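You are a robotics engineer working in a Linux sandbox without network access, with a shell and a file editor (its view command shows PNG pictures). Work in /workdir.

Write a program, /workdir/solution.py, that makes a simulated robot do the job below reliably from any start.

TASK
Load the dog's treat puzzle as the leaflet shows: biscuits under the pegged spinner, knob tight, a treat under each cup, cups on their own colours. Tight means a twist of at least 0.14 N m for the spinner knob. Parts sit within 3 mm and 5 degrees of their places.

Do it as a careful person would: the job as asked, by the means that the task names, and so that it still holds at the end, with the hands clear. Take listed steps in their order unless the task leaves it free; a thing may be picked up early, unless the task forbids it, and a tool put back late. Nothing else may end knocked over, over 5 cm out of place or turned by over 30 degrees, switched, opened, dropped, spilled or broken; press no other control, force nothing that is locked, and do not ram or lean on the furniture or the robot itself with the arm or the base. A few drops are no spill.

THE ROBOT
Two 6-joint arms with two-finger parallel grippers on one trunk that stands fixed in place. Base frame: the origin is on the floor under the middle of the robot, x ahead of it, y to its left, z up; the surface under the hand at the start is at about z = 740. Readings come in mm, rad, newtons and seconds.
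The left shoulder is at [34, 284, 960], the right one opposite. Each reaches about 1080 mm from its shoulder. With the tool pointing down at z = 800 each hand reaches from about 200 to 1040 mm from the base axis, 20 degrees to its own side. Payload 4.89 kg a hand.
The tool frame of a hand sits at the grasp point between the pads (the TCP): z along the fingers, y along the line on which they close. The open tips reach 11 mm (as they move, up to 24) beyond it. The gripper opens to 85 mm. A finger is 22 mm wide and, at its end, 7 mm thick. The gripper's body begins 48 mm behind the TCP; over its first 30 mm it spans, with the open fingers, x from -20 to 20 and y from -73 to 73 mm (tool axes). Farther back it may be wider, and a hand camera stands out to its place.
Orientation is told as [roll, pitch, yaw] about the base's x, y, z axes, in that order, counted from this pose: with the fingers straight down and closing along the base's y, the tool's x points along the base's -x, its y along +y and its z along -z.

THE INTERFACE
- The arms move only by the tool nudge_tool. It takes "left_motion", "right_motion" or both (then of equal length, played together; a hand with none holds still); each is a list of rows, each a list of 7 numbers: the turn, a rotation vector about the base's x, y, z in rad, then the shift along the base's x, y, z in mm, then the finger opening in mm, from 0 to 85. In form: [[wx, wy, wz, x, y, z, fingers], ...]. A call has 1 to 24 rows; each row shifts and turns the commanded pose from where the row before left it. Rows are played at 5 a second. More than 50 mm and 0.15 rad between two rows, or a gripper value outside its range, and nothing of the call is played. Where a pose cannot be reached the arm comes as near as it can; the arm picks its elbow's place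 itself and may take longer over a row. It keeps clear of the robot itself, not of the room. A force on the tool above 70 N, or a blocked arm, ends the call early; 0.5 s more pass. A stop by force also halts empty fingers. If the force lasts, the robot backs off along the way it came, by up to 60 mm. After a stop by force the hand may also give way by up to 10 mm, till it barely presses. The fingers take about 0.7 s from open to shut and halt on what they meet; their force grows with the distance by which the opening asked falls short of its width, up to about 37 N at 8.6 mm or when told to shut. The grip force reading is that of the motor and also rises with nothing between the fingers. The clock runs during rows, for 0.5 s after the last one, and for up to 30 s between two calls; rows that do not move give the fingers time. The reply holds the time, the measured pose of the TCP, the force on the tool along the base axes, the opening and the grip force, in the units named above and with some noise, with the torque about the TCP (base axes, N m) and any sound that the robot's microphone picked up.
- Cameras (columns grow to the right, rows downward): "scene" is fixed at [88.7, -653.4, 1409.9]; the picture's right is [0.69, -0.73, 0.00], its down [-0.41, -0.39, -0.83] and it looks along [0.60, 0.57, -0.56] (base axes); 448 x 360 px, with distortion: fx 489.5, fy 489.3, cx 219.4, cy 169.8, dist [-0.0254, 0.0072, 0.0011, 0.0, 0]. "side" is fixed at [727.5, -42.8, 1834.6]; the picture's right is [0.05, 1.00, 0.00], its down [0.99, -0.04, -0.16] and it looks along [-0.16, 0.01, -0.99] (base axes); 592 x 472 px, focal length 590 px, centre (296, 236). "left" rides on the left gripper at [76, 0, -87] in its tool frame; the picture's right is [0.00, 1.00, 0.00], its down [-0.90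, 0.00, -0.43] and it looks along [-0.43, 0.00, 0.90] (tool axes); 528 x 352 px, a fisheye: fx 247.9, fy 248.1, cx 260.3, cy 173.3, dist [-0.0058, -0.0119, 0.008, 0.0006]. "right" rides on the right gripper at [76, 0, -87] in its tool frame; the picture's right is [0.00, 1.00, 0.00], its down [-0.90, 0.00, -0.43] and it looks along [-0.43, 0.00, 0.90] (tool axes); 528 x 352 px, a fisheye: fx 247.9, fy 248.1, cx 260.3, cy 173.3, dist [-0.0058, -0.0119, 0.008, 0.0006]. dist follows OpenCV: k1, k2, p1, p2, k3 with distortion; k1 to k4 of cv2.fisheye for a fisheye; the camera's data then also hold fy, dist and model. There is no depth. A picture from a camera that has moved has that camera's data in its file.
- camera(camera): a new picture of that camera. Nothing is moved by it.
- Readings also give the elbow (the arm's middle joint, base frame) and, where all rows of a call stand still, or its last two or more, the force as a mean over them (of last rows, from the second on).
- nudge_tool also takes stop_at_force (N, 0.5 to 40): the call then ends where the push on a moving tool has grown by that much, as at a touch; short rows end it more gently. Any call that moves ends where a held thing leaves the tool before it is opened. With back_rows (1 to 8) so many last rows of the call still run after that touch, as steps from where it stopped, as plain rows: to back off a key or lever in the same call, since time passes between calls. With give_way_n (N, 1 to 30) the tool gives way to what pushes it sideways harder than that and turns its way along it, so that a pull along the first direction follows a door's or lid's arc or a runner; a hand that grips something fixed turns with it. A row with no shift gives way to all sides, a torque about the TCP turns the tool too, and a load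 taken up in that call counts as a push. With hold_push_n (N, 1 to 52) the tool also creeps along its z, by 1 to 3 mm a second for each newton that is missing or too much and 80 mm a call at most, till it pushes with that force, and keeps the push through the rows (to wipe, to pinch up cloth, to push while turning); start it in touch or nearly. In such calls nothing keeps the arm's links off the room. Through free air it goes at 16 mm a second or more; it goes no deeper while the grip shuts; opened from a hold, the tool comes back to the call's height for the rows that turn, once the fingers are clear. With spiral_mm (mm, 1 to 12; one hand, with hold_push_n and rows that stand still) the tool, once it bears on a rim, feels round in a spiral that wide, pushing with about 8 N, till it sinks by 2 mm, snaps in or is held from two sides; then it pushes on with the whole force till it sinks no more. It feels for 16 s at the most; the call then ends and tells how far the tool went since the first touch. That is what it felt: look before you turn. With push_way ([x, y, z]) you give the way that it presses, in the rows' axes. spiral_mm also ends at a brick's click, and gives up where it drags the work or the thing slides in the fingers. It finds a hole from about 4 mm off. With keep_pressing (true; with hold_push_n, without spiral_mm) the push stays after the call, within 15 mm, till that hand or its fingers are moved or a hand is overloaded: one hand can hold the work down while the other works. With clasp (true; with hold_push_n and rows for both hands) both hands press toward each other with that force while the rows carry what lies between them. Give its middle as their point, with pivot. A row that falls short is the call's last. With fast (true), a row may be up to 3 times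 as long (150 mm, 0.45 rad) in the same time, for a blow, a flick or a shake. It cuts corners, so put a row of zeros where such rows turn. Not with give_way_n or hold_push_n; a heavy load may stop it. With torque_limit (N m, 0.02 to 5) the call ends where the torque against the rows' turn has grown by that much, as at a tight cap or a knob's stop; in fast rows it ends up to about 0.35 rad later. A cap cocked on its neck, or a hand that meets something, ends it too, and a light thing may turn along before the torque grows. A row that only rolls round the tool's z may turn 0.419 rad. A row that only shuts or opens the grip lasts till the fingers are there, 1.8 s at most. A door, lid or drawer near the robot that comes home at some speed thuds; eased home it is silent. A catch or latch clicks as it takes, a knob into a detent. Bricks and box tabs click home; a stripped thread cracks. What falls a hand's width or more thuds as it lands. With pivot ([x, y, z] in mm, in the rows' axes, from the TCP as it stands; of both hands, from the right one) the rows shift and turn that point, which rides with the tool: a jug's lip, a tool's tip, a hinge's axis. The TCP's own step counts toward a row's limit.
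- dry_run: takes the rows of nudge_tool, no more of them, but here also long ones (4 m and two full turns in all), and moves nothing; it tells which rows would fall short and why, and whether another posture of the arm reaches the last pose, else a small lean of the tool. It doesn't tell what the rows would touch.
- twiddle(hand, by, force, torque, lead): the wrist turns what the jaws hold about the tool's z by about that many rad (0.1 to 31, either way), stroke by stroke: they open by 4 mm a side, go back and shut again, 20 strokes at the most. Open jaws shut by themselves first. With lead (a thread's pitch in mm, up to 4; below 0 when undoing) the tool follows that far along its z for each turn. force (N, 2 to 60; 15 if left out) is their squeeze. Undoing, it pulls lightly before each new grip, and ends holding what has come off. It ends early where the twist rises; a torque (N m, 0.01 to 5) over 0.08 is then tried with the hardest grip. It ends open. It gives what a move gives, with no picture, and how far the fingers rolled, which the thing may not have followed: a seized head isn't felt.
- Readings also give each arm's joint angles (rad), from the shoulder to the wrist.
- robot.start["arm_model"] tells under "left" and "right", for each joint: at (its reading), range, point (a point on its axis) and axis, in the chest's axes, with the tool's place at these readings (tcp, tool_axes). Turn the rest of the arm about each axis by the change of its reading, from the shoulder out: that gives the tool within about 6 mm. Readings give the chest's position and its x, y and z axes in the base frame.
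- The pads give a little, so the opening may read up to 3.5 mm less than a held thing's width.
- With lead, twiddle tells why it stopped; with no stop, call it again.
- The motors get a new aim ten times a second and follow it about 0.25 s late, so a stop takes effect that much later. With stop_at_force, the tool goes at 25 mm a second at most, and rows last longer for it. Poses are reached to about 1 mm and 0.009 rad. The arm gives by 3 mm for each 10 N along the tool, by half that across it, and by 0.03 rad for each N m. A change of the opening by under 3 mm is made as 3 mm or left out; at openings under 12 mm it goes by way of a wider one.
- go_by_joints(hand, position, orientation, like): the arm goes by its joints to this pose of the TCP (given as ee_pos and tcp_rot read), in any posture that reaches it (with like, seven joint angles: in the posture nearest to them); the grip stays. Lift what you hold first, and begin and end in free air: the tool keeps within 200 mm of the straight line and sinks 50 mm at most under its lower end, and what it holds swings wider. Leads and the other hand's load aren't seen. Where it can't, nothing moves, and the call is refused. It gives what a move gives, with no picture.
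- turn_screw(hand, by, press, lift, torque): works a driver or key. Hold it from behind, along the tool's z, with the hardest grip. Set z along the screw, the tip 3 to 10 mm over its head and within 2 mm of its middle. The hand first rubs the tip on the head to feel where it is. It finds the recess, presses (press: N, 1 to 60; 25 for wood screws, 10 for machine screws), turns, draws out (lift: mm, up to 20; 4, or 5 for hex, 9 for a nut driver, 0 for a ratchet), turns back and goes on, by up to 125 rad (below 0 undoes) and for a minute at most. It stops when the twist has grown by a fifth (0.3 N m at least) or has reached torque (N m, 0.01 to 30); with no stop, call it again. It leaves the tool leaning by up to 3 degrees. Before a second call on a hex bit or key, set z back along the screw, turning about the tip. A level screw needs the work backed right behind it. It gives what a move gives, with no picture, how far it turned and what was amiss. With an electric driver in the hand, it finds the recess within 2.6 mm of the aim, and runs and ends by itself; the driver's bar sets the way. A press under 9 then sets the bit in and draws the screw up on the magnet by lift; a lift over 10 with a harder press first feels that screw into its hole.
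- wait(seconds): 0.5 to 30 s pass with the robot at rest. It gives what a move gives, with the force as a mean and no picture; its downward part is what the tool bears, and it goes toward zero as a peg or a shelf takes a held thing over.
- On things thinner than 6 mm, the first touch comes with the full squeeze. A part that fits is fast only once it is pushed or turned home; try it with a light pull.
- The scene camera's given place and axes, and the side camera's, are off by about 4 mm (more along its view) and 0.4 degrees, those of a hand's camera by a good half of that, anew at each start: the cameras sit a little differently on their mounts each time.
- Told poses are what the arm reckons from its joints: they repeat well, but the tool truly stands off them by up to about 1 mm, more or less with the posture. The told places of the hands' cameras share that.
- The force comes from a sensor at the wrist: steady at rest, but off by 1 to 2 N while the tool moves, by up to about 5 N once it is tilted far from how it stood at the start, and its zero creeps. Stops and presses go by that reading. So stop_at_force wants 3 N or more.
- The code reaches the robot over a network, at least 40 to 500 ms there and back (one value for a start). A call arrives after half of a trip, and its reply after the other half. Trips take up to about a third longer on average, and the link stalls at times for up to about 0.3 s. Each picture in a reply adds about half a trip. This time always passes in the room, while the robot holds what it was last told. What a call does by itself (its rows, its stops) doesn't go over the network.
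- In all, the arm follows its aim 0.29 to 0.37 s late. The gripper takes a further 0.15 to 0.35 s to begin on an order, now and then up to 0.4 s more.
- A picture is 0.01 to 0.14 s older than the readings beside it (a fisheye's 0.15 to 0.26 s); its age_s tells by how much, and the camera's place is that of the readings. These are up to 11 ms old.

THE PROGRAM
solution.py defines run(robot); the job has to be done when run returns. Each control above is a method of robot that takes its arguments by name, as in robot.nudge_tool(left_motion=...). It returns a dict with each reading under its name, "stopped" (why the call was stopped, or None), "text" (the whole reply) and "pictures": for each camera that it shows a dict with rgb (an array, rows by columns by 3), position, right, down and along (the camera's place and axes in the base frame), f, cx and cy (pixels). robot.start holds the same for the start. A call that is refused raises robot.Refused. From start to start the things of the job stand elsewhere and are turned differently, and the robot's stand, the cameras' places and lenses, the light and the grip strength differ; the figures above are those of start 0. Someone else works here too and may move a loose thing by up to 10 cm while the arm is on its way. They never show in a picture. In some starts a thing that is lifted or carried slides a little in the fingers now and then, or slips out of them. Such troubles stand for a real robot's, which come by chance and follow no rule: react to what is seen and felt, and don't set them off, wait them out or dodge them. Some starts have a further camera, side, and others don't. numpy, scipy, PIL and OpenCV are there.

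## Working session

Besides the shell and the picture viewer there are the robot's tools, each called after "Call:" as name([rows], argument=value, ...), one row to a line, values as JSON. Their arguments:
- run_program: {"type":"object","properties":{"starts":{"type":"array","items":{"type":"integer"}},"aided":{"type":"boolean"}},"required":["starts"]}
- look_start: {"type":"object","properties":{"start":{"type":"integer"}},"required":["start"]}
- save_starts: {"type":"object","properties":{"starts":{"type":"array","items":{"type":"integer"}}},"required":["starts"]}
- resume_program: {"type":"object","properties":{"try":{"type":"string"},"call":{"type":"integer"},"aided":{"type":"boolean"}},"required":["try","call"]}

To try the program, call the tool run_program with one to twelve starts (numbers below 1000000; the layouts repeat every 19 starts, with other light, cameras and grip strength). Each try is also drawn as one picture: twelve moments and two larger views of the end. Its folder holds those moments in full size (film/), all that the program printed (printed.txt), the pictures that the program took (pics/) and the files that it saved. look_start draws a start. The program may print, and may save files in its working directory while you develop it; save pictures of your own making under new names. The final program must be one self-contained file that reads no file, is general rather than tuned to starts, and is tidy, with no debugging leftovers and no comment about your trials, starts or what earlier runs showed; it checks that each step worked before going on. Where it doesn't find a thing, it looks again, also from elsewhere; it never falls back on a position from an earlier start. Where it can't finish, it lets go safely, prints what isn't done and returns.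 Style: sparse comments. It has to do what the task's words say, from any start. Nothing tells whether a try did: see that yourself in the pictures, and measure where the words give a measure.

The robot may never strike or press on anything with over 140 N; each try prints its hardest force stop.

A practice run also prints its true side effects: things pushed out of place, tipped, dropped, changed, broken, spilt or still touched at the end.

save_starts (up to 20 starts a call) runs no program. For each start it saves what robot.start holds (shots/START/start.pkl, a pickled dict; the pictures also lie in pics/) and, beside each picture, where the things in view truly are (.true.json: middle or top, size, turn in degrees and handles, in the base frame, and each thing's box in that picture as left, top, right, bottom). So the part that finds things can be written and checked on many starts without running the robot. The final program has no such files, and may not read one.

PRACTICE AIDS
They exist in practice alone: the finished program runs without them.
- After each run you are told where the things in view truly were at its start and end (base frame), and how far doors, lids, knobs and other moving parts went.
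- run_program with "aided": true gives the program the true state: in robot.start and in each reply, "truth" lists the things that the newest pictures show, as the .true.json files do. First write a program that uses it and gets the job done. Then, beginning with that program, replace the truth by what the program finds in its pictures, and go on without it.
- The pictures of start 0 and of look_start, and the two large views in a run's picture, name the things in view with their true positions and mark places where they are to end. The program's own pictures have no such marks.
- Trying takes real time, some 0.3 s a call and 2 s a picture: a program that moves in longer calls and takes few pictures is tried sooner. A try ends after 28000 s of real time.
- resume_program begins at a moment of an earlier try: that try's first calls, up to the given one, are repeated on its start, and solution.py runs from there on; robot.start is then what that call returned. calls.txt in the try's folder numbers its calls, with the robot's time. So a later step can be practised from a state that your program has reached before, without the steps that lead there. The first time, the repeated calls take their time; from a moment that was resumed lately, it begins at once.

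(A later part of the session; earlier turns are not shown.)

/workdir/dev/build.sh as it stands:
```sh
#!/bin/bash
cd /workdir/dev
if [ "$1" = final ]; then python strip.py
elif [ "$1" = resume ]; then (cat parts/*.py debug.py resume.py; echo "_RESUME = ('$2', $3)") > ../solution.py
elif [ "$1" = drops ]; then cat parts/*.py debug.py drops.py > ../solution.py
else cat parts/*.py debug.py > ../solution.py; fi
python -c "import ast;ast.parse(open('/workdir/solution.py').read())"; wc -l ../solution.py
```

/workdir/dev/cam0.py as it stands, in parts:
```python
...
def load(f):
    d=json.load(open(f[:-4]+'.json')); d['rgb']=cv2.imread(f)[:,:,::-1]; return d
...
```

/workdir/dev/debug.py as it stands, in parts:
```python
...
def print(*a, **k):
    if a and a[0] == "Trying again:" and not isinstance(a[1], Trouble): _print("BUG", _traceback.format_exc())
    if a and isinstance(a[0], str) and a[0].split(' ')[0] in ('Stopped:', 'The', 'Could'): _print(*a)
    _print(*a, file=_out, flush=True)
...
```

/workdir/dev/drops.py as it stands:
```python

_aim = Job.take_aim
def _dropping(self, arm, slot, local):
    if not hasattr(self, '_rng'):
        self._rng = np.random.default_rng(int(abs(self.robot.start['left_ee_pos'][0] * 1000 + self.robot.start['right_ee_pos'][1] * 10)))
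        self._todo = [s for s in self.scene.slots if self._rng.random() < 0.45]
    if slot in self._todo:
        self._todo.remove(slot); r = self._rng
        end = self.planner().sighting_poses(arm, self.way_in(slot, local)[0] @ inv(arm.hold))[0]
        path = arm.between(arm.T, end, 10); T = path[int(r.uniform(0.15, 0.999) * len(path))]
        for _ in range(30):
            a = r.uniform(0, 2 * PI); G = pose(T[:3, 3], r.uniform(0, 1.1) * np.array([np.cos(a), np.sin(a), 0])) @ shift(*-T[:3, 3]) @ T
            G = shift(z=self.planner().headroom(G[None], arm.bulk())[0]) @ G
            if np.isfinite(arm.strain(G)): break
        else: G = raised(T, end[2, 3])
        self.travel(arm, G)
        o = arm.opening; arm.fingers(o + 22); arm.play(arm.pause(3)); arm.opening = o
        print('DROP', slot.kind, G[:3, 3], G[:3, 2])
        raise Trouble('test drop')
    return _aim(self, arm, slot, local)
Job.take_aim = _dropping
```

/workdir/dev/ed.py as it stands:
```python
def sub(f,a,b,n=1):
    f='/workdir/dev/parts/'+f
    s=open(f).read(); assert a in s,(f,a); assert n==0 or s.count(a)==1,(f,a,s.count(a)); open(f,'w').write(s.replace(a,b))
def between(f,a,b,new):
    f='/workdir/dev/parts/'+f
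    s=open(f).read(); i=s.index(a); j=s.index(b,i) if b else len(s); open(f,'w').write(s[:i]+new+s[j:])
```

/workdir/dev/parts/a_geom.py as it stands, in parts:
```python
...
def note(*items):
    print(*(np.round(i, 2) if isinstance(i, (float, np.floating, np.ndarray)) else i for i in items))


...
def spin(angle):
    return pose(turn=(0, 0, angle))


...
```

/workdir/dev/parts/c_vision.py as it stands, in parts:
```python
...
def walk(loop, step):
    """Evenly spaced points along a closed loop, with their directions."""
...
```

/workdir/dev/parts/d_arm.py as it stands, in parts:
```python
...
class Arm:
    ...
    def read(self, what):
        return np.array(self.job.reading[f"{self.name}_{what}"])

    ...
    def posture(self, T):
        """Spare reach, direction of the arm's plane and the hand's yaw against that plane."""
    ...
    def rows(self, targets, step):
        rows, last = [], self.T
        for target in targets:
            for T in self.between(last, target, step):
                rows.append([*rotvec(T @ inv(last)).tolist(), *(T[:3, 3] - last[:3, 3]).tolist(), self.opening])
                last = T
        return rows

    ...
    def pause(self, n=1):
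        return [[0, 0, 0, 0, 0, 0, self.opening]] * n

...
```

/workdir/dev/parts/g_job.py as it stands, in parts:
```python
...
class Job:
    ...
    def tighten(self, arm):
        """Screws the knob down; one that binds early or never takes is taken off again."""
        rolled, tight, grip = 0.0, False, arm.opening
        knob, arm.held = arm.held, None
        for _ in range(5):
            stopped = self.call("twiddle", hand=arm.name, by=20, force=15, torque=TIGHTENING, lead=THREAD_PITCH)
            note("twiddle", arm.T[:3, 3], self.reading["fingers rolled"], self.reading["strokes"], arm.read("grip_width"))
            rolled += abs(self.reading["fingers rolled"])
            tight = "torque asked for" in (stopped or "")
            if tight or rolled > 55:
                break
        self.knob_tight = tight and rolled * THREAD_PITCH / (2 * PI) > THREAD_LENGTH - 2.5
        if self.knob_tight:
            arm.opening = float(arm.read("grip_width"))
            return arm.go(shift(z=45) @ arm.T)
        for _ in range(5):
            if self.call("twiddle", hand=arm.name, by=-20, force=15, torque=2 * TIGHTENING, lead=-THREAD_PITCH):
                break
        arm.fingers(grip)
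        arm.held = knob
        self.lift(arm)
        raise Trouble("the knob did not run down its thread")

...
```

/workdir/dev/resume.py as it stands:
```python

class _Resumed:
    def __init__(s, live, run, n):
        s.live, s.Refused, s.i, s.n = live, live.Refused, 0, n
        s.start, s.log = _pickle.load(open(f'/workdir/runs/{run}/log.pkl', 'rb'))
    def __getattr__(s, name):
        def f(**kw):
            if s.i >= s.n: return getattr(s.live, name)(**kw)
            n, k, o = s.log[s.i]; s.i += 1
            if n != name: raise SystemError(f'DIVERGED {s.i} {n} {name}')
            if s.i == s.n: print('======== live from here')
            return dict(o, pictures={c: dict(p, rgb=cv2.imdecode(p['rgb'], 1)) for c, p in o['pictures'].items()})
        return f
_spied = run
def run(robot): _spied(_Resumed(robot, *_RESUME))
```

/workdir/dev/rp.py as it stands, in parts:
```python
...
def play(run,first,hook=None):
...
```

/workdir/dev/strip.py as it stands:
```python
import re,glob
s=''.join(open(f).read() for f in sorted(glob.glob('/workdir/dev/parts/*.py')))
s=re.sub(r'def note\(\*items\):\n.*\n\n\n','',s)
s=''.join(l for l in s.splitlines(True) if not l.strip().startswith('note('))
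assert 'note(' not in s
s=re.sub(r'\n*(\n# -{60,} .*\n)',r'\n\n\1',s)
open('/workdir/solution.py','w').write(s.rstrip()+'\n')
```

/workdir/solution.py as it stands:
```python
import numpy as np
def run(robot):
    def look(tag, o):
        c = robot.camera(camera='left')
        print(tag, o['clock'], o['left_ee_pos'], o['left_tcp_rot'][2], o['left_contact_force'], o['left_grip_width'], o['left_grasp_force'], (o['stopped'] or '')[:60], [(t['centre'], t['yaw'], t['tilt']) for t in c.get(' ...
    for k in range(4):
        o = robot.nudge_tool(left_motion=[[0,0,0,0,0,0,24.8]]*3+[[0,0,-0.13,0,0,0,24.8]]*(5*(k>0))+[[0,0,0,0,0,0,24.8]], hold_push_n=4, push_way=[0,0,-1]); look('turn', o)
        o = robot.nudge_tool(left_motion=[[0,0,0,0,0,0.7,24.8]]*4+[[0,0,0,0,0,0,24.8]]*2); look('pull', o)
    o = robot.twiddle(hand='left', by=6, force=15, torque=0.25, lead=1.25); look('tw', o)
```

```bash
cd /workdir/dev; cat > /tmp/e.py <<'EOF'
from ed import *
sub('g_job.py','''        rolled, tight, grip = 0.0, False, arm.opening
        knob, arm.held = arm.held, None
''','''        tight, grip = False, arm.opening
        # The thread has to catch under a light push before the fingers first let go.
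        rolled = float(np.clip(arm.posture(arm.T)[2] + 2.7, 0, 2))
        arm.play(arm.pause(3) + arm.rows([arm.T @ spin(rolled)], 2) + arm.pause(), hold_push_n=4, push_way=[0, 0, -1])
        note("started", arm.T[:3, 3], rolled, arm.read("contact_force"))
        knob, arm.held = arm.held, None
''')
sub('g_job.py','''            if tight or rolled > 55:
''','''            if tight or rolled > 55 or arm.read("grip_width") < 10:
''')
EOF
PYTHONPATH=. python /tmp/e.py
cat parts/*.py > ../solution.py; cat >> ../solution.py <<'EOF'

def run(robot):
    import pickle
    st, log = pickle.load(open('/workdir/runs/022_start61/log.pkl', 'rb'))
    class R:
        start = dict(st, **robot.start); Refused = robot.Refused
        def __getattr__(s, n): return getattr(robot, n)
    job = Job(R()); arm = job.arms[0]; arm.opening = 24.8
    job.tighten(arm); print(job.knob_tight)
EOF
```

```text
(no output)
```

Call:
resume_program(try="022_start61", call=242, aided=true)

```text
start 61: the program ran to its end; ended at 600 s after 5 calls; force stops 0; side effects: none; picture: runs/028_start61/film.png
truly, at the start (base frame, mm): treat puzzle base middle [790.0, 10.0, 775.0], turned -90.0 degrees; bone biscuit middle [923.0, -17.0, 756.0], turned -65.0 degrees; bone biscuit middle [667.0, 299.0, 756.0], turned -61.0 degrees; bone spinner middle [858.0, 265.0, 755.0], turned 3.0 degrees; lock peg middle [764.0, -266.0, 772.0], turned 137.0 degrees; round treat middle [671.0, -281.0, 756.0], turned 63.0 degrees; red paw cup middle [622.0, -369.0, 762.0], turned -134.0 degrees; round treat middle [623.0, -123.0, 750.0], turned -88.0 degrees; orange paw cup middle [614.0, -224.0, 762.0], turned 40.0 degrees; round treat middle [914.0, -285.0, 756.0], turned -34.0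 degrees; blue paw cup middle [714.0, -175.0, 766.0], turned 78.0 degrees; spinner knob middle [669.0, 224.0, 759.0], turned -138.0 degrees; grey feeding mat middle [780.0, 10.0, 754.0], turned -90.0 degrees
truly, at the end (base frame, mm): treat puzzle base middle [790.0, 10.0, 775.0], turned -90.0 degrees; bone spinner middle [791.0, 50.0, 783.0], turned -90.0 degrees; lock peg middle [764.0, -266.0, 772.0], turned 137.0 degrees; round treat middle [671.0, -281.0, 756.0], turned 63.0 degrees; red paw cup middle [622.0, -369.0, 762.0], turned -134.0 degrees; round treat middle [623.0, -123.0, 750.0], turned -88.0 degrees; orange paw cup middle [614.0, -224.0, 762.0], turned 40.0 degrees; round treat middle [914.0, -285.0, 756.0], turned -34.0 degrees; blue paw cup middle [714.0, -175.0, 766.0], turned 78.0 degrees; spinner knob middle [791.0, 50.0, 802.0], turned -161.0 degrees; grey feeding mat middle [780.0, 10.0, 754.0], turned -90.0 degrees; treat puzzle leaflet middle [1050.0, 10.0, 873.0], turned -90.0 degrees
started [791.   50.1 827.3] 2.0 [1.4 2.1 3.1]
twiddle [791.1  50.2 824.9] 16.41 6 44.5
twiddle [791.1  49.8 822.6] 15.71 6 44.5
   call twiddle the twist at the wrist rose to the torque asked for
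twiddle [790.8  50.  822.8] 3.53 5 44.8
True
```

```bash
cd /workdir; dev/build.sh final; python -m pyflakes solution.py 2>&1 | head; df -h /workdir | tail -1; du -sh runs; grep -nE '^\s*#|  # ' solution.py | cut -c1-170; awk 'length>140' solution.py | wc -l; python - <<'EOF'
import ast,re
src=open('/workdir/solution.py').read(); t=ast.parse(src)
names=[n.name for n in ast.walk(t) if isinstance(n,(ast.FunctionDef,ast.ClassDef))]+[x.id for n in t.body if isinstance(n,ast.Assign) for tg in n.targets for x in ast.walk(tg) if isinstance(x,ast.Name)]
print('unused:',[n for n in names if len(re.findall(r'\b'+n+r'\b',src))<2])
for f in ast.walk(t):
    if isinstance(f,ast.FunctionDef):
        st={x.id for x in ast.walk(f) if isinstance(x,ast.Name) and isinstance(x.ctx,ast.Store)}; ld={x.id for x in ast.walk(f) if isinstance(x,ast.Name) and isinstance(x.ctx,ast.Load)}
        args={a.arg for a in f.args.args}
        u=(st|args)-ld-{'_','self'}
        if u: print(f.name,u)
EOF
```

```text
1541 ../solution.py
python3.13: No module named pyflakes
/dev/vda        252G  4.0G   78G   5% /
2.0G	runs
26:# A degenerate picture or plan counts as a failed step, too.
30:# ---------------------------------------------------------------- geometry
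95:# ---------------------------------------------------------------- models
128:# The frames of base and mat lie in the middle of their top faces; the base's x points to the collars.
151:# Against the spinner the knob cannot be mistaken for wood, so its colour may range more widely.
153:# Least and greatest area that a part shows, in square mm.
160:# Chroma (red-green, green-blue) from pale to deep, and its spread, once the mat is balanced to grey.
202:# ---------------------------------------------------------------- vision
234:        self.rgb += np.maximum(self.rgb - 190, 0) ** 2 / 130  # undoes the squeezing of highlights
324:    keep &= ~(shape.slab & (points[:, 2] < -1))  # a slab's side faces take on the colour of the light
511:# ---------------------------------------------------------------- arms
653:# ---------------------------------------------------------------- the scene
731:        # The leaflet's frame lies just before its foot; if its outline is unclear, it gets a wide berth.
810:            # Over the base, a part may lie high up on others and look larger.
887:# ---------------------------------------------------------------- planning
889:# Where the pads can bear: heading of the grip, width, places along the part, lowest and highest point.
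897:# How far a part may fall when it is let go over its place.
1081:# ---------------------------------------------------------------- the job
1084:# Height over its place from which a part is let down.
1086:# How far the fingers close under the width of food, from the first try to the last.
1109:    # -------- getting about
1131:    # -------- looking
1217:    # -------- handling
1245:            # Closing the fingers centres the part between them.
1314:        # The peg enters the spinner's hole wherever that is, and swings it over the hole in the base.
1372:        # The thread has to catch under a light push before the fingers first let go.
1413:    # -------- checking
1459:    # -------- the steps
5
unused: []
```

Call:
run_program(starts=[69,70,71,72,73,74,75,76,77,78,79,80])

```text
start 69: the program ran to its end; ended at 726 s after 316 calls; force stops 0; side effects: none; picture: runs/029_start69/film.png
truly, at the start (base frame, mm): treat puzzle base middle [690.0, 10.0, 775.0], turned -90.0 degrees; bone biscuit middle [709.0, 189.0, 756.0], turned -38.0 degrees; bone biscuit middle [540.0, 372.0, 756.0], turned -54.0 degrees; bone spinner middle [820.0, 307.0, 755.0], turned 174.0 degrees; lock peg middle [808.0, 87.0, 772.0], turned -38.0 degrees; round treat middle [677.0, -178.0, 756.0], turned -62.0 degrees; red paw cup middle [684.0, -248.0, 766.0], turned 81.0 degrees; round treat middle [605.0, -338.0, 756.0], turned 31.0 degrees; orange paw cup middle [525.0, -260.0, 764.0], turned 151.0 degrees; round treat middle [757.0, -328.0, 756.0], turned 61.0 degrees; blue paw cup middle [526.0, -1.0, 764.0], turned -109.0 degrees; spinner knob middle [550.0, 131.0, 759.0], turned -30.0 degrees; grey feeding mat middle [680.0, 10.0, 754.0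], turned -90.0 degrees
truly, at the end (base frame, mm): treat puzzle base middle [690.0, 9.0, 775.0], turned -90.0 degrees; bone biscuit middle [690.0, 107.0, 766.0], turned 179.0 degrees; bone spinner middle [690.0, 49.0, 783.0], turned 90.0 degrees; lock peg middle [690.0, 17.0, 787.0], turned -107.0 degrees; round treat middle [745.0, -89.0, 784.0], turned -57.0 degrees; red paw cup middle [635.0, -89.0, 794.0], turned -89.0 degrees; round treat middle [635.0, -89.0, 784.0], turned 56.0 degrees; orange paw cup middle [689.0, -88.0, 794.0], turned -89.0 degrees; round treat middle [689.0, -90.0, 784.0], turned 79.0 degrees; blue paw cup middle [745.0, -88.0, 794.0], turned -91.0 degrees; spinner knob middle [690.0, 49.0, 802.0], turned -27.0 degrees
The puzzle is loaded.

start 70: the program ran to its end; ended at 873 s after 424 calls; force stops 0; side effects: none; picture: runs/029_start70/film.png
truly, at the start (base frame, mm): treat puzzle base middle [792.0, -68.0, 775.0], turned -89.0 degrees; bone biscuit middle [687.0, 200.0, 756.0], turned 46.0 degrees; bone biscuit middle [698.0, 265.0, 756.0], turned 47.0 degrees; bone spinner middle [877.0, 241.0, 755.0], turned 28.0 degrees; lock peg middle [648.0, -270.0, 772.0], turned 35.0 degrees; round treat middle [727.0, -441.0, 756.0], turned 66.0 degrees; red paw cup middle [825.0, -395.0, 766.0], turned 28.0 degrees; round treat middle [622.0, -53.0, 750.0], turned -88.0 degrees; orange paw cup middle [891.0, -376.0, 766.0], turned 86.0 degrees; round treat middle [738.0, -279.0, 756.0], turned -28.0 degrees; blue paw cup middle [671.0, -443.0, 766.0], turned 105.0 degrees; spinner knob middle [661.0, -3.0, 759.0], turned 114.0 degrees; grey feeding mat middle [782.0, -68.0, 754.0], turned -89.0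 degrees
truly, at the end (base frame, mm): treat puzzle base middle [792.0, -68.0, 775.0], turned -89.0 degrees; bone biscuit middle [791.0, 28.0, 766.0], turned 1.0 degrees; bone biscuit middle [793.0, -84.0, 766.0], turned 1.0 degrees; bone spinner middle [791.0, -28.0, 783.0], turned -89.0 degrees; lock peg middle [792.0, -60.0, 787.0], turned 129.0 degrees; round treat middle [739.0, -167.0, 784.0], turned 94.0 degrees; red paw cup middle [739.0, -167.0, 794.0], turned -89.0 degrees; round treat middle [794.0, -164.0, 784.0], turned -41.0 degrees; orange paw cup middle [793.0, -166.0, 794.0], turned -88.0 degrees; round treat middle [847.0, -166.0, 784.0], turned -33.0 degrees; blue paw cup middle [849.0, -164.0, 794.0], turned -89.0 degrees; spinner knob middle [791.0, -28.0, 802.0], turned 155.0 degrees
Trying again: the spinner has slid in the fingers
Trying again: the blue has slid in the fingers
Trying again: the blue has slid in the fingers
The puzzle is loaded.

start 71: the program ran to its end; ended at 876 s after 443 calls; force stops 0; side effects: none; picture: runs/029_start71/film.png
truly, at the start (base frame, mm): treat puzzle base middle [690.0, -90.0, 775.0], turned -90.0 degrees; bone biscuit middle [791.0, 114.0, 756.0], turned 97.0 degrees; bone biscuit middle [618.0, 237.0, 756.0], turned -33.0 degrees; bone spinner middle [735.0, 234.0, 755.0], turned -128.0 degrees; lock peg middle [759.0, -312.0, 772.0], turned -104.0 degrees; round treat middle [821.0, -192.0, 756.0], turned 19.0 degrees; red paw cup middle [623.0, -321.0, 766.0], turned 105.0 degrees; round treat middle [596.0, -483.0, 750.0], turned -1.0 degrees; orange paw cup middle [752.0, -415.0, 766.0], turned 96.0 degrees; round treat middle [561.0, -115.0, 756.0], turned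 -113.0 degrees; blue paw cup middle [550.0, -195.0, 766.0], turned 91.0 degrees; spinner knob middle [571.0, 177.0, 759.0], turned 45.0 degrees; grey feeding mat middle [680.0, -90.0, 754.0], turned -90.0 degrees; treat puzzle leaflet middle [950.0, -123.0, 873.0], turned -91.0 degrees
truly, at the end (base frame, mm): treat puzzle base middle [690.0, -90.0, 775.0], turned -90.0 degrees; bone biscuit middle [689.0, 7.0, 766.0], turned 1.0 degrees; bone spinner middle [690.0, -50.0, 783.0], turned 90.0 degrees; lock peg middle [690.0, -83.0, 787.0], turned -18.0 degrees; round treat middle [745.0, -187.0, 784.0], turned 30.0 degrees; red paw cup middle [635.0, -188.0, 794.0], turned -90.0 degrees; round treat middle [635.0, -188.0, 784.0], turned 4.0 degrees; orange paw cup middle [691.0, -188.0, 794.0], turned -90.0 degrees; round treat middle [688.0, -189.0, 784.0], turned -110.0 degrees; blue paw cup middle [744.0, -189.0, 794.0], turned -90.0 degrees; spinner knob middle [690.0, -50.0, 802.0], turned -6.0 degrees
Trying again: the spinner has slid in the fingers
Trying again: the blue has slid in the fingers
Trying again: right arm: stopped in row 6 (right hand): the held thing left the tool; the commanded pose is now the measured one
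Trying again: the red has slid in the fingers
The puzzle is loaded.

start 72: the program ran to its end; ended at 774 s after 351 calls; force stops 0; side effects: none; picture: runs/029_start72/film.png
truly, at the start (base frame, mm): treat puzzle base middle [840.0, 10.0, 775.0], turned -90.0 degrees; bone biscuit middle [750.0, 377.0, 756.0], turned -71.0 degrees; bone biscuit middle [966.0, 111.0, 756.0], turned 59.0 degrees; bone spinner middle [877.0, 361.0, 755.0], turned 122.0 degrees; lock peg middle [761.0, -175.0, 772.0], turned -62.0 degrees; round treat middle [668.0, 17.0, 750.0], turned 96.0 degrees; red paw cup middle [872.0, -337.0, 766.0], turned -19.0 degrees; round treat middle [704.0, -139.0, 756.0], turned 157.0 degrees; orange paw cup middle [698.0, -187.0, 766.0], turned -89.0 degrees; round treat middle [772.0, -358.0, 756.0], turned -166.0 degrees; blue paw cup middle [672.0, -329.0, 763.0], turned -161.0 degrees; spinner knob middle [837.0, 193.0, 759.0], turned 60.0 degrees
truly, at the end (base frame, mm): treat puzzle base middle [840.0, 10.0, 775.0], turned -90.0 degrees; bone biscuit middle [840.0, -6.0, 766.0], turned -180.0 degrees; bone biscuit middle [838.0, 106.0, 766.0], turned -1.0 degrees; bone spinner middle [840.0, 50.0, 783.0], turned 90.0 degrees; lock peg middle [840.0, 18.0, 787.0], turned 21.0 degrees; round treat middle [837.0, -88.0, 784.0], turned -98.0 degrees; red paw cup middle [786.0, -88.0, 794.0], turned -89.0 degrees; round treat middle [895.0, -88.0, 784.0], turned 116.0 degrees; orange paw cup middle [840.0, -88.0, 794.0], turned -90.0 degrees; round treat middle [784.0, -89.0, 784.0], turned -155.0 degrees; blue paw cup middle [895.0, -87.0, 794.0], turned -90.0 degrees; spinner knob middle [840.0,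 50.0, 802.0], turned 94.0 degrees
Trying again: the treat has moved
The puzzle is loaded.

start 73: the program ran to its end; ended at 282 s after 155 calls; force stops 0; side effects: none; picture: runs/029_start73/film.png
truly, at the start (base frame, mm): treat puzzle base middle [790.0, 10.0, 775.0], turned -90.0 degrees; bone biscuit middle [645.0, -8.0, 756.0], turned 32.0 degrees; bone biscuit middle [615.0, 228.0, 750.0], turned 77.0 degrees; bone spinner middle [838.0, 309.0, 755.0], turned -79.0 degrees; lock peg middle [902.0, -242.0, 772.0], turned 25.0 degrees; round treat middle [746.0, -169.0, 756.0], turned 162.0 degrees; red paw cup middle [725.0, -363.0, 766.0], turned -121.0 degrees; round treat middle [653.0, -321.0, 756.0], turned 160.0 degrees; orange paw cup middle [824.0, -190.0, 766.0], turned 36.0 degrees; round treat middle [670.0, -86.0, 756.0], turned -32.0 degrees; blue paw cup middle [869.0, -360.0, 766.0], turned -46.0 degrees; spinner knob middle [918.0, 19.0, 759.0], turned 98.0 degrees; grey feeding mat middle [780.0, 10.0, 754.0], turned -90.0 degrees
truly, at the end (base frame, mm): treat puzzle base middle [790.0, 10.0, 775.0], turned -90.0 degrees; bone biscuit middle [645.0, -8.0, 756.0], turned 32.0 degrees; bone biscuit middle [615.0, 228.0, 750.0], turned 77.0 degrees; bone spinner middle [838.0, 309.0, 755.0], turned -79.0 degrees; lock peg middle [902.0, -242.0, 772.0], turned 25.0 degrees; round treat middle [746.0, -169.0, 756.0], turned 162.0 degrees; red paw cup middle [725.0, -363.0, 766.0], turned -121.0 degrees; round treat middle [653.0, -321.0, 756.0], turned 160.0 degrees; orange paw cup middle [824.0, -190.0, 766.0], turned 36.0 degrees; round treat middle [670.0, -86.0, 756.0], turned -32.0 degrees; blue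 paw cup middle [869.0, -360.0, 766.0], turned -46.0 degrees; spinner knob middle [918.0, 19.0, 759.0], turned 98.0 degrees
Looking again: the base does not look as expected
Looking again: the base does not look as expected
Stopped: no biscuit was found. Not done: biscuit, biscuit, spinner, knob, peg, treat, treat, treat, blue, orange, red.

start 74: the program ran to its end; ended at 770 s after 318 calls; force stops 0; side effects: none; picture: runs/029_start74/film.png
truly, at the start (base frame, mm): treat puzzle base middle [790.0, 110.0, 775.0], turned -90.0 degrees; bone biscuit middle [650.0, 388.0, 756.0], turned 65.0 degrees; bone biscuit middle [712.0, 489.0, 756.0], turned -134.0 degrees; bone spinner middle [828.0, 476.0, 755.0], turned -132.0 degrees; lock peg middle [921.0, 152.0, 772.0], turned 99.0 degrees; round treat middle [919.0, -138.0, 756.0], turned 53.0 degrees; red paw cup middle [761.0, -277.0, 765.0], turned -166.0 degrees; round treat middle [828.0, -122.0, 756.0], turned 171.0 degrees; orange paw cup middle [649.0, 41.0, 766.0], turned 136.0 degrees; round treat middle [727.0, -214.0, 756.0], turned 149.0 degrees; blue paw cup middle [627.0, -124.0, 764.0], turned -17.0 degrees; spinner knob middle [837.0, 342.0, 759.0], turned 70.0 degrees; grey feeding mat middle [780.0, 110.0, 754.0], turned -90.0 degrees
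truly, at the end (base frame, mm): treat puzzle base middle [790.0, 110.0, 775.0], turned -90.0 degrees; bone biscuit middle [788.0, 206.0, 766.0], turned -3.0 degrees; bone biscuit middle [790.0, 94.0, 766.0], turned -180.0 degrees; bone spinner middle [789.0, 150.0, 783.0], turned 90.0 degrees; lock peg middle [789.0, 118.0, 787.0], turned 19.0 degrees; round treat middle [790.0, 11.0, 784.0], turned 58.0 degrees; red paw cup middle [734.0, 11.0, 794.0], turned -89.0 degrees; round treat middle [846.0, 13.0, 784.0], turned 172.0 degrees; orange paw cup middle [790.0, 13.0, 794.0], turned -89.0 degrees; round treat middle [735.0, 11.0, 784.0], turned 176.0 degrees; blue paw cup middle [845.0, 13.0, 794.0], turned -89.0 degrees; spinner knob middle [790.0, 150.0, 802.0], turned 60.0 degrees
The puzzle is loaded.

start 75: the program ran to its end; ended at 705 s after 318 calls; force stops 0; side effects: none; picture: runs/029_start75/film.png
truly, at the start (base frame, mm): treat puzzle base middle [840.0, -40.0, 775.0], turned -90.0 degrees; bone biscuit middle [973.0, -64.0, 756.0], turned 103.0 degrees; bone biscuit middle [756.0, 282.0, 756.0], turned 66.0 degrees; bone spinner middle [890.0, 285.0, 755.0], turned -120.0 degrees; lock peg middle [792.0, -414.0, 772.0], turned 124.0 degrees; round treat middle [675.0, -304.0, 748.0], turned 105.0 degrees; red paw cup middle [844.0, -397.0, 766.0], turned -100.0 degrees; round treat middle [674.0, -169.0, 751.0], turned -53.0 degrees; orange paw cup middle [689.0, -110.0, 766.0], turned -90.0 degrees; round treat middle [956.0, -282.0, 756.0], turned -147.0 degrees; blue paw cup middle [788.0, -295.0, 766.0], turned 171.0 degrees; spinner knob middle [809.0, 139.0, 759.0], turned 14.0 degrees
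truly, at the end (base frame, mm): treat puzzle base middle [840.0, -40.0, 775.0], turned -90.0 degrees; bone biscuit middle [840.0, 54.0, 766.0], turned 178.0 degrees; bone biscuit middle [840.0, -56.0, 766.0], turned 0.0 degrees; bone spinner middle [840.0, 0.0, 783.0], turned 90.0 degrees; lock peg middle [839.0, -32.0, 787.0], turned -144.0 degrees; round treat middle [785.0, -137.0, 784.0], turned 119.0 degrees; red paw cup middle [785.0, -138.0, 794.0], turned -91.0 degrees; round treat middle [840.0, -138.0, 784.0], turned -42.0 degrees; orange paw cup middle [840.0, -137.0, 794.0], turned -90.0 degrees; round treat middle [893.0, -136.0, 784.0], turned -132.0 degrees; blue paw cup middle [895.0, -138.0, 794.0], turned -90.0 degrees; spinner knob middle [840.0, 0.0, 802.0], turned 63.0 degrees
The puzzle is loaded.

start 76: the program ran to its end; ended at 773 s after 340 calls; force stops 0; side effects: none; picture: runs/029_start76/film.png
truly, at the start (base frame, mm): treat puzzle base middle [690.0, -40.0, 775.0], turned -90.0 degrees; bone biscuit middle [562.0, -99.0, 756.0], turned 149.0 degrees; bone biscuit middle [675.0, 147.0, 756.0], turned -22.0 degrees; bone spinner middle [778.0, 268.0, 755.0], turned -32.0 degrees; lock peg middle [772.0, -321.0, 772.0], turned 71.0 degrees; round treat middle [652.0, -267.0, 756.0], turned 178.0 degrees; red paw cup middle [644.0, -350.0, 766.0], turned -5.0 degrees; round treat middle [540.0, -16.0, 756.0], turned 131.0 degrees; orange paw cup middle [753.0, -408.0, 766.0], turned -141.0 degrees; round treat middle [547.0, -295.0, 756.0], turned -47.0 degrees; blue paw cup middle [517.0, -165.0, 762.0], turned -33.0 degrees; spinner knob middle [759.0, 147.0, 759.0], turned -111.0 degrees; grey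 feeding mat middle [680.0, -40.0, 754.0], turned -90.0 degrees
truly, at the end (base frame, mm): treat puzzle base middle [690.0, -40.0, 775.0], turned -90.0 degrees; bone biscuit middle [690.0, -56.0, 766.0], turned 180.0 degrees; bone biscuit middle [690.0, 57.0, 766.0], turned -180.0 degrees; bone spinner middle [690.0, 0.0, 783.0], turned -90.0 degrees; lock peg middle [690.0, -31.0, 787.0], turned 170.0 degrees; round treat middle [743.0, -137.0, 784.0], turned -162.0 degrees; red paw cup middle [634.0, -137.0, 794.0], turned -89.0 degrees; round treat middle [688.0, -139.0, 784.0], turned 113.0 degrees; orange paw cup middle [690.0, -137.0, 794.0], turned -91.0 degrees; round treat middle [634.0, -137.0, 784.0], turned -24.0 degrees; blue paw cup middle [745.0, -138.0, 794.0], turned -89.0 degrees; spinner knob middle [689.0, 0.0, 802.0], turned -128.0 degrees
Trying again: the spinner has slid in the fingers
The puzzle is loaded.

start 77: the program ran to its end; ended at 891 s after 379 calls; force stops 0; side effects: none; picture: runs/029_start77/film.png
truly, at the start (base frame, mm): treat puzzle base middle [835.0, 133.0, 775.0], turned -89.0 degrees; bone biscuit middle [685.0, 126.0, 756.0], turned 151.0 degrees; bone biscuit middle [714.0, 430.0, 756.0], turned -138.0 degrees; bone spinner middle [867.0, 468.0, 755.0], turned -166.0 degrees; lock peg middle [900.0, -228.0, 772.0], turned 59.0 degrees; round treat middle [748.0, -234.0, 756.0], turned 119.0 degrees; red paw cup middle [917.0, -120.0, 766.0], turned 41.0 degrees; round treat middle [771.0, -165.0, 756.0], turned 39.0 degrees; orange paw cup middle [668.0, -146.0, 762.0], turned 114.0 degrees; round treat middle [945.0, -228.0, 756.0], turned 114.0 degrees; blue paw cup middle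 [837.0, -230.0, 766.0], turned -2.0 degrees; spinner knob middle [696.0, 485.0, 759.0], turned -107.0 degrees; grey feeding mat middle [825.0, 133.0, 754.0], turned -89.0 degrees
truly, at the end (base frame, mm): treat puzzle base middle [835.0, 133.0, 775.0], turned -88.0 degrees; bone biscuit middle [832.0, 231.0, 766.0], turned 5.0 degrees; bone biscuit middle [836.0, 118.0, 766.0], turned 179.0 degrees; bone spinner middle [834.0, 173.0, 783.0], turned 92.0 degrees; lock peg middle [835.0, 141.0, 787.0], turned 148.0 degrees; round treat middle [836.0, 33.0, 784.0], turned 123.0 degrees; red paw cup middle [782.0, 34.0, 794.0], turned -89.0 degrees; round treat middle [892.0, 38.0, 784.0], turned 57.0 degrees; orange paw cup middle [838.0, 35.0, 794.0], turned -89.0 degrees; round treat middle [782.0, 33.0, 784.0], turned 140.0 degrees; blue paw cup middle [892.0, 37.0, 794.0], turned -88.0 degrees; spinner knob middle [834.0, 173.0, 802.0], turned 173.0 degrees
Trying again: the spinner has slid in the fingers
The puzzle is loaded.

start 78: the program ran to its end; ended at 734 s after 326 calls; force stops 0; side effects: none; picture: runs/029_start78/film.png
truly, at the start (base frame, mm): treat puzzle base middle [698.0, 93.0, 775.0], turned 90.0 degrees; bone biscuit middle [821.0, 324.0, 756.0], turned -133.0 degrees; bone biscuit middle [580.0, 283.0, 756.0], turned 115.0 degrees; bone spinner middle [728.0, 333.0, 755.0], turned -91.0 degrees; lock peg middle [798.0, -224.0, 772.0], turned 74.0 degrees; round treat middle [820.0, 118.0, 756.0], turned 29.0 degrees; red paw cup middle [720.0, -180.0, 766.0], turned -160.0 degrees; round treat middle [531.0, -230.0, 756.0], turned 171.0 degrees; orange paw cup middle [701.0, -93.0, 766.0], turned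 97.0 degrees; round treat middle [648.0, -116.0, 756.0], turned -55.0 degrees; blue paw cup middle [755.0, -302.0, 766.0], turned -142.0 degrees; spinner knob middle [567.0, 80.0, 759.0], turned -153.0 degrees; grey feeding mat middle [679.0, 71.0, 754.0], turned -91.0 degrees; treat puzzle leaflet middle [951.0, 47.0, 873.0], turned -89.0 degrees
truly, at the end (base frame, mm): treat puzzle base middle [698.0, 93.0, 775.0], turned 89.0 degrees; bone biscuit middle [698.0, 110.0, 766.0], turned 178.0 degrees; bone biscuit middle [697.0, -2.0, 766.0], turned -1.0 degrees; bone spinner middle [697.0, 53.0, 783.0], turned 90.0 degrees; lock peg middle [698.0, 85.0, 787.0], turned 160.0 degrees; round treat middle [644.0, 192.0, 784.0], turned 29.0 degrees; red paw cup middle [754.0, 190.0, 794.0], turned 90.0 degrees; round treat middle [753.0, 189.0, 784.0], turned -139.0 degrees; orange paw cup middle [699.0, 191.0, 794.0], turned 89.0 degrees; round treat middle [697.0, 190.0, 784.0], turned -48.0 degrees; blue paw cup middle [644.0, 192.0, 794.0], turned 89.0 degrees; spinner knob middle [697.0, 53.0, 802.0], turned -174.0 degrees
The puzzle is loaded.

start 79: the program ran to its end; ended at 952 s after 422 calls; force stops 0; side effects: none; picture: runs/029_start79/film.png
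truly, at the start (base frame, mm): treat puzzle base middle [841.0, 3.0, 775.0], turned -90.0 degrees; bone biscuit middle [791.0, 231.0, 756.0], turned -165.0 degrees; bone biscuit middle [956.0, 314.0, 756.0], turned -130.0 degrees; bone spinner middle [679.0, 214.0, 754.0], turned -92.0 degrees; lock peg middle [963.0, 134.0, 772.0], turned 178.0 degrees; round treat middle [687.0, -294.0, 756.0], turned 180.0 degrees; red paw cup middle [702.0, -102.0, 766.0], turned 72.0 degrees; round treat middle [902.0, -206.0, 756.0], turned -113.0 degrees; orange paw cup middle [717.0, -362.0, 766.0], turned 162.0 degrees; round treat middle [721.0, -10.0, 756.0], turned 37.0 degrees; blue paw cup middle [929.0, -327.0, 766.0], turned 35.0 degrees; spinner knob middle [713.0, 93.0, 759.0], turned 13.0 degrees; grey feeding mat middle [831.0, 3.0, 754.0], turned -90.0 degrees
truly, at the end (base frame, mm): treat puzzle base middle [841.0, 3.0, 775.0], turned -90.0 degrees; bone biscuit middle [841.0, 99.0, 766.0], turned 179.0 degrees; bone biscuit middle [842.0, -13.0, 766.0], turned 179.0 degrees; bone spinner middle [842.0, 43.0, 783.0], turned -90.0 degrees; lock peg middle [841.0, 11.0, 787.0], turned 94.0 degrees; round treat middle [787.0, -94.0, 784.0], turned -162.0 degrees; red paw cup middle [786.0, -95.0, 794.0], turned -91.0 degrees; round treat middle [897.0, -96.0, 784.0], turned -129.0 degrees; orange paw cup middle [840.0, -94.0, 794.0], turned -91.0 degrees; round treat middle [840.0, -95.0, 784.0], turned 3.0 degrees; blue paw cup middle [894.0, -95.0, 794.0], turned -90.0 degrees; spinner knob middle [841.0, 43.0, 802.0], turned -39.0 degrees
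The puzzle is loaded.

start 80: the program ran to its end; ended at 905 s after 386 calls; force stops 0; side effects: none; picture: runs/029_start80/film.png
truly, at the start (base frame, mm): treat puzzle base middle [790.0, 10.0, 775.0], turned -90.0 degrees; bone biscuit middle [923.0, -17.0, 756.0], turned -65.0 degrees; bone biscuit middle [667.0, 299.0, 756.0], turned -61.0 degrees; bone spinner middle [858.0, 265.0, 755.0], turned 2.0 degrees; lock peg middle [764.0, -266.0, 772.0], turned 137.0 degrees; round treat middle [671.0, -281.0, 756.0], turned 63.0 degrees; red paw cup middle [622.0, -370.0, 762.0], turned -134.0 degrees; round treat middle [623.0, -123.0, 750.0], turned -88.0 degrees; orange paw cup middle [614.0, -224.0, 762.0], turned 40.0 degrees; round treat middle [914.0, -285.0, 756.0], turned -34.0 degrees; blue paw cup middle [714.0, -175.0, 766.0], turned 78.0 degrees; spinner knob middle [669.0, 224.0, 759.0], turned -138.0 degrees; grey feeding mat middle [780.0, 10.0, 754.0], turned -90.0 degrees
truly, at the end (base frame, mm): treat puzzle base middle [790.0, 10.0, 775.0], turned -90.0 degrees; bone biscuit middle [791.0, 106.0, 766.0], turned 1.0 degrees; bone biscuit middle [790.0, -6.0, 766.0], turned 180.0 degrees; bone spinner middle [791.0, 50.0, 783.0], turned -90.0 degrees; lock peg middle [791.0, 19.0, 787.0], turned -131.0 degrees; round treat middle [790.0, -88.0, 784.0], turned 72.0 degrees; red paw cup middle [736.0, -88.0, 794.0], turned -92.0 degrees; round treat middle [736.0, -90.0, 784.0], turned -125.0 degrees; orange paw cup middle [790.0, -88.0, 794.0], turned -90.0 degrees; round treat middle [846.0, -88.0, 784.0], turned -21.0 degrees; blue paw cup middle [845.0, -89.0, 794.0], turned -90.0 degrees; spinner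 knob middle [791.0, 50.0, 802.0], turned 154.0 degrees
Trying again: the orange does not go into its place
The puzzle is loaded.
```

```bash
cd /workdir; ls runs/029_start73 runs/029_start73/pics | head -30; ls runs/029_start73/pics | wc -l; cat runs/029_start73/pics/$(ls runs/029_start73/pics | grep json | sed -n 8p) | head -c 900; echo; head -5 runs/029_start73/calls.txt; python - <<'EOF'
import cv2,glob,numpy as np
f=sorted(glob.glob('/workdir/runs/029_start73/pics/*.png'))
f=[x for x in f if 'left' in x or 'right' in x]
print([x.split('/')[-1] for x in f[:20]])
ims=[cv2.imread(x) for x in f if not x.split('/')[-1].startswith('000')][:15]
cv2.imwrite('/workdir/v/a.png',cv2.resize(np.vstack([np.hstack(ims[i:i+3]) for i in range(0,15,3)]),None,fx=0.8,fy=0.8))
EOF
```

```text
runs/029_start73:
calls.txt
film
film.png
pics
printed.txt
solution.py

runs/029_start73/pics:
000_left.json
000_left.png
000_right.json
000_right.png
000_scene.json
000_scene.png
000_side.json
000_side.png
003_left.json
003_left.png
006_left.json
006_left.png
008_left.json
008_left.png
012_right.json
012_right.png
014_right.json
014_right.png
017_right.json
017_right.png
024_right.json
136
{"position": [543.4, -229.3, 1128.0], "right": [-0.0005, 1.0, -0.0003], "down": [0.9024, 0.0005, 0.4309], "along": [0.4309, -0.0001, -0.9024], "f": 247.9, "cx": 260.3, "cy": 173.3, "fy": 248.1, "dist": [-0.0058, -0.0119, 0.008, 0.0006], "model": "fisheye", "age_s": 0.187}
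1 2.5 s nudge_tool
2 3.9 s nudge_tool
3 4.0 s camera
4 5.6 s nudge_tool
5 5.7 s camera
['000_left.png', '000_right.png', '003_left.png', '006_left.png', '008_left.png', '012_right.png', '014_right.png', '017_right.png', '024_right.png', '026_right.png', '029_right.png', '031_right.png', '035_left.png', '037_left.png', '040_left.png', '042_left.png', '046_right.png', '048_right.png', '051_right.png', '053_right.png']
```

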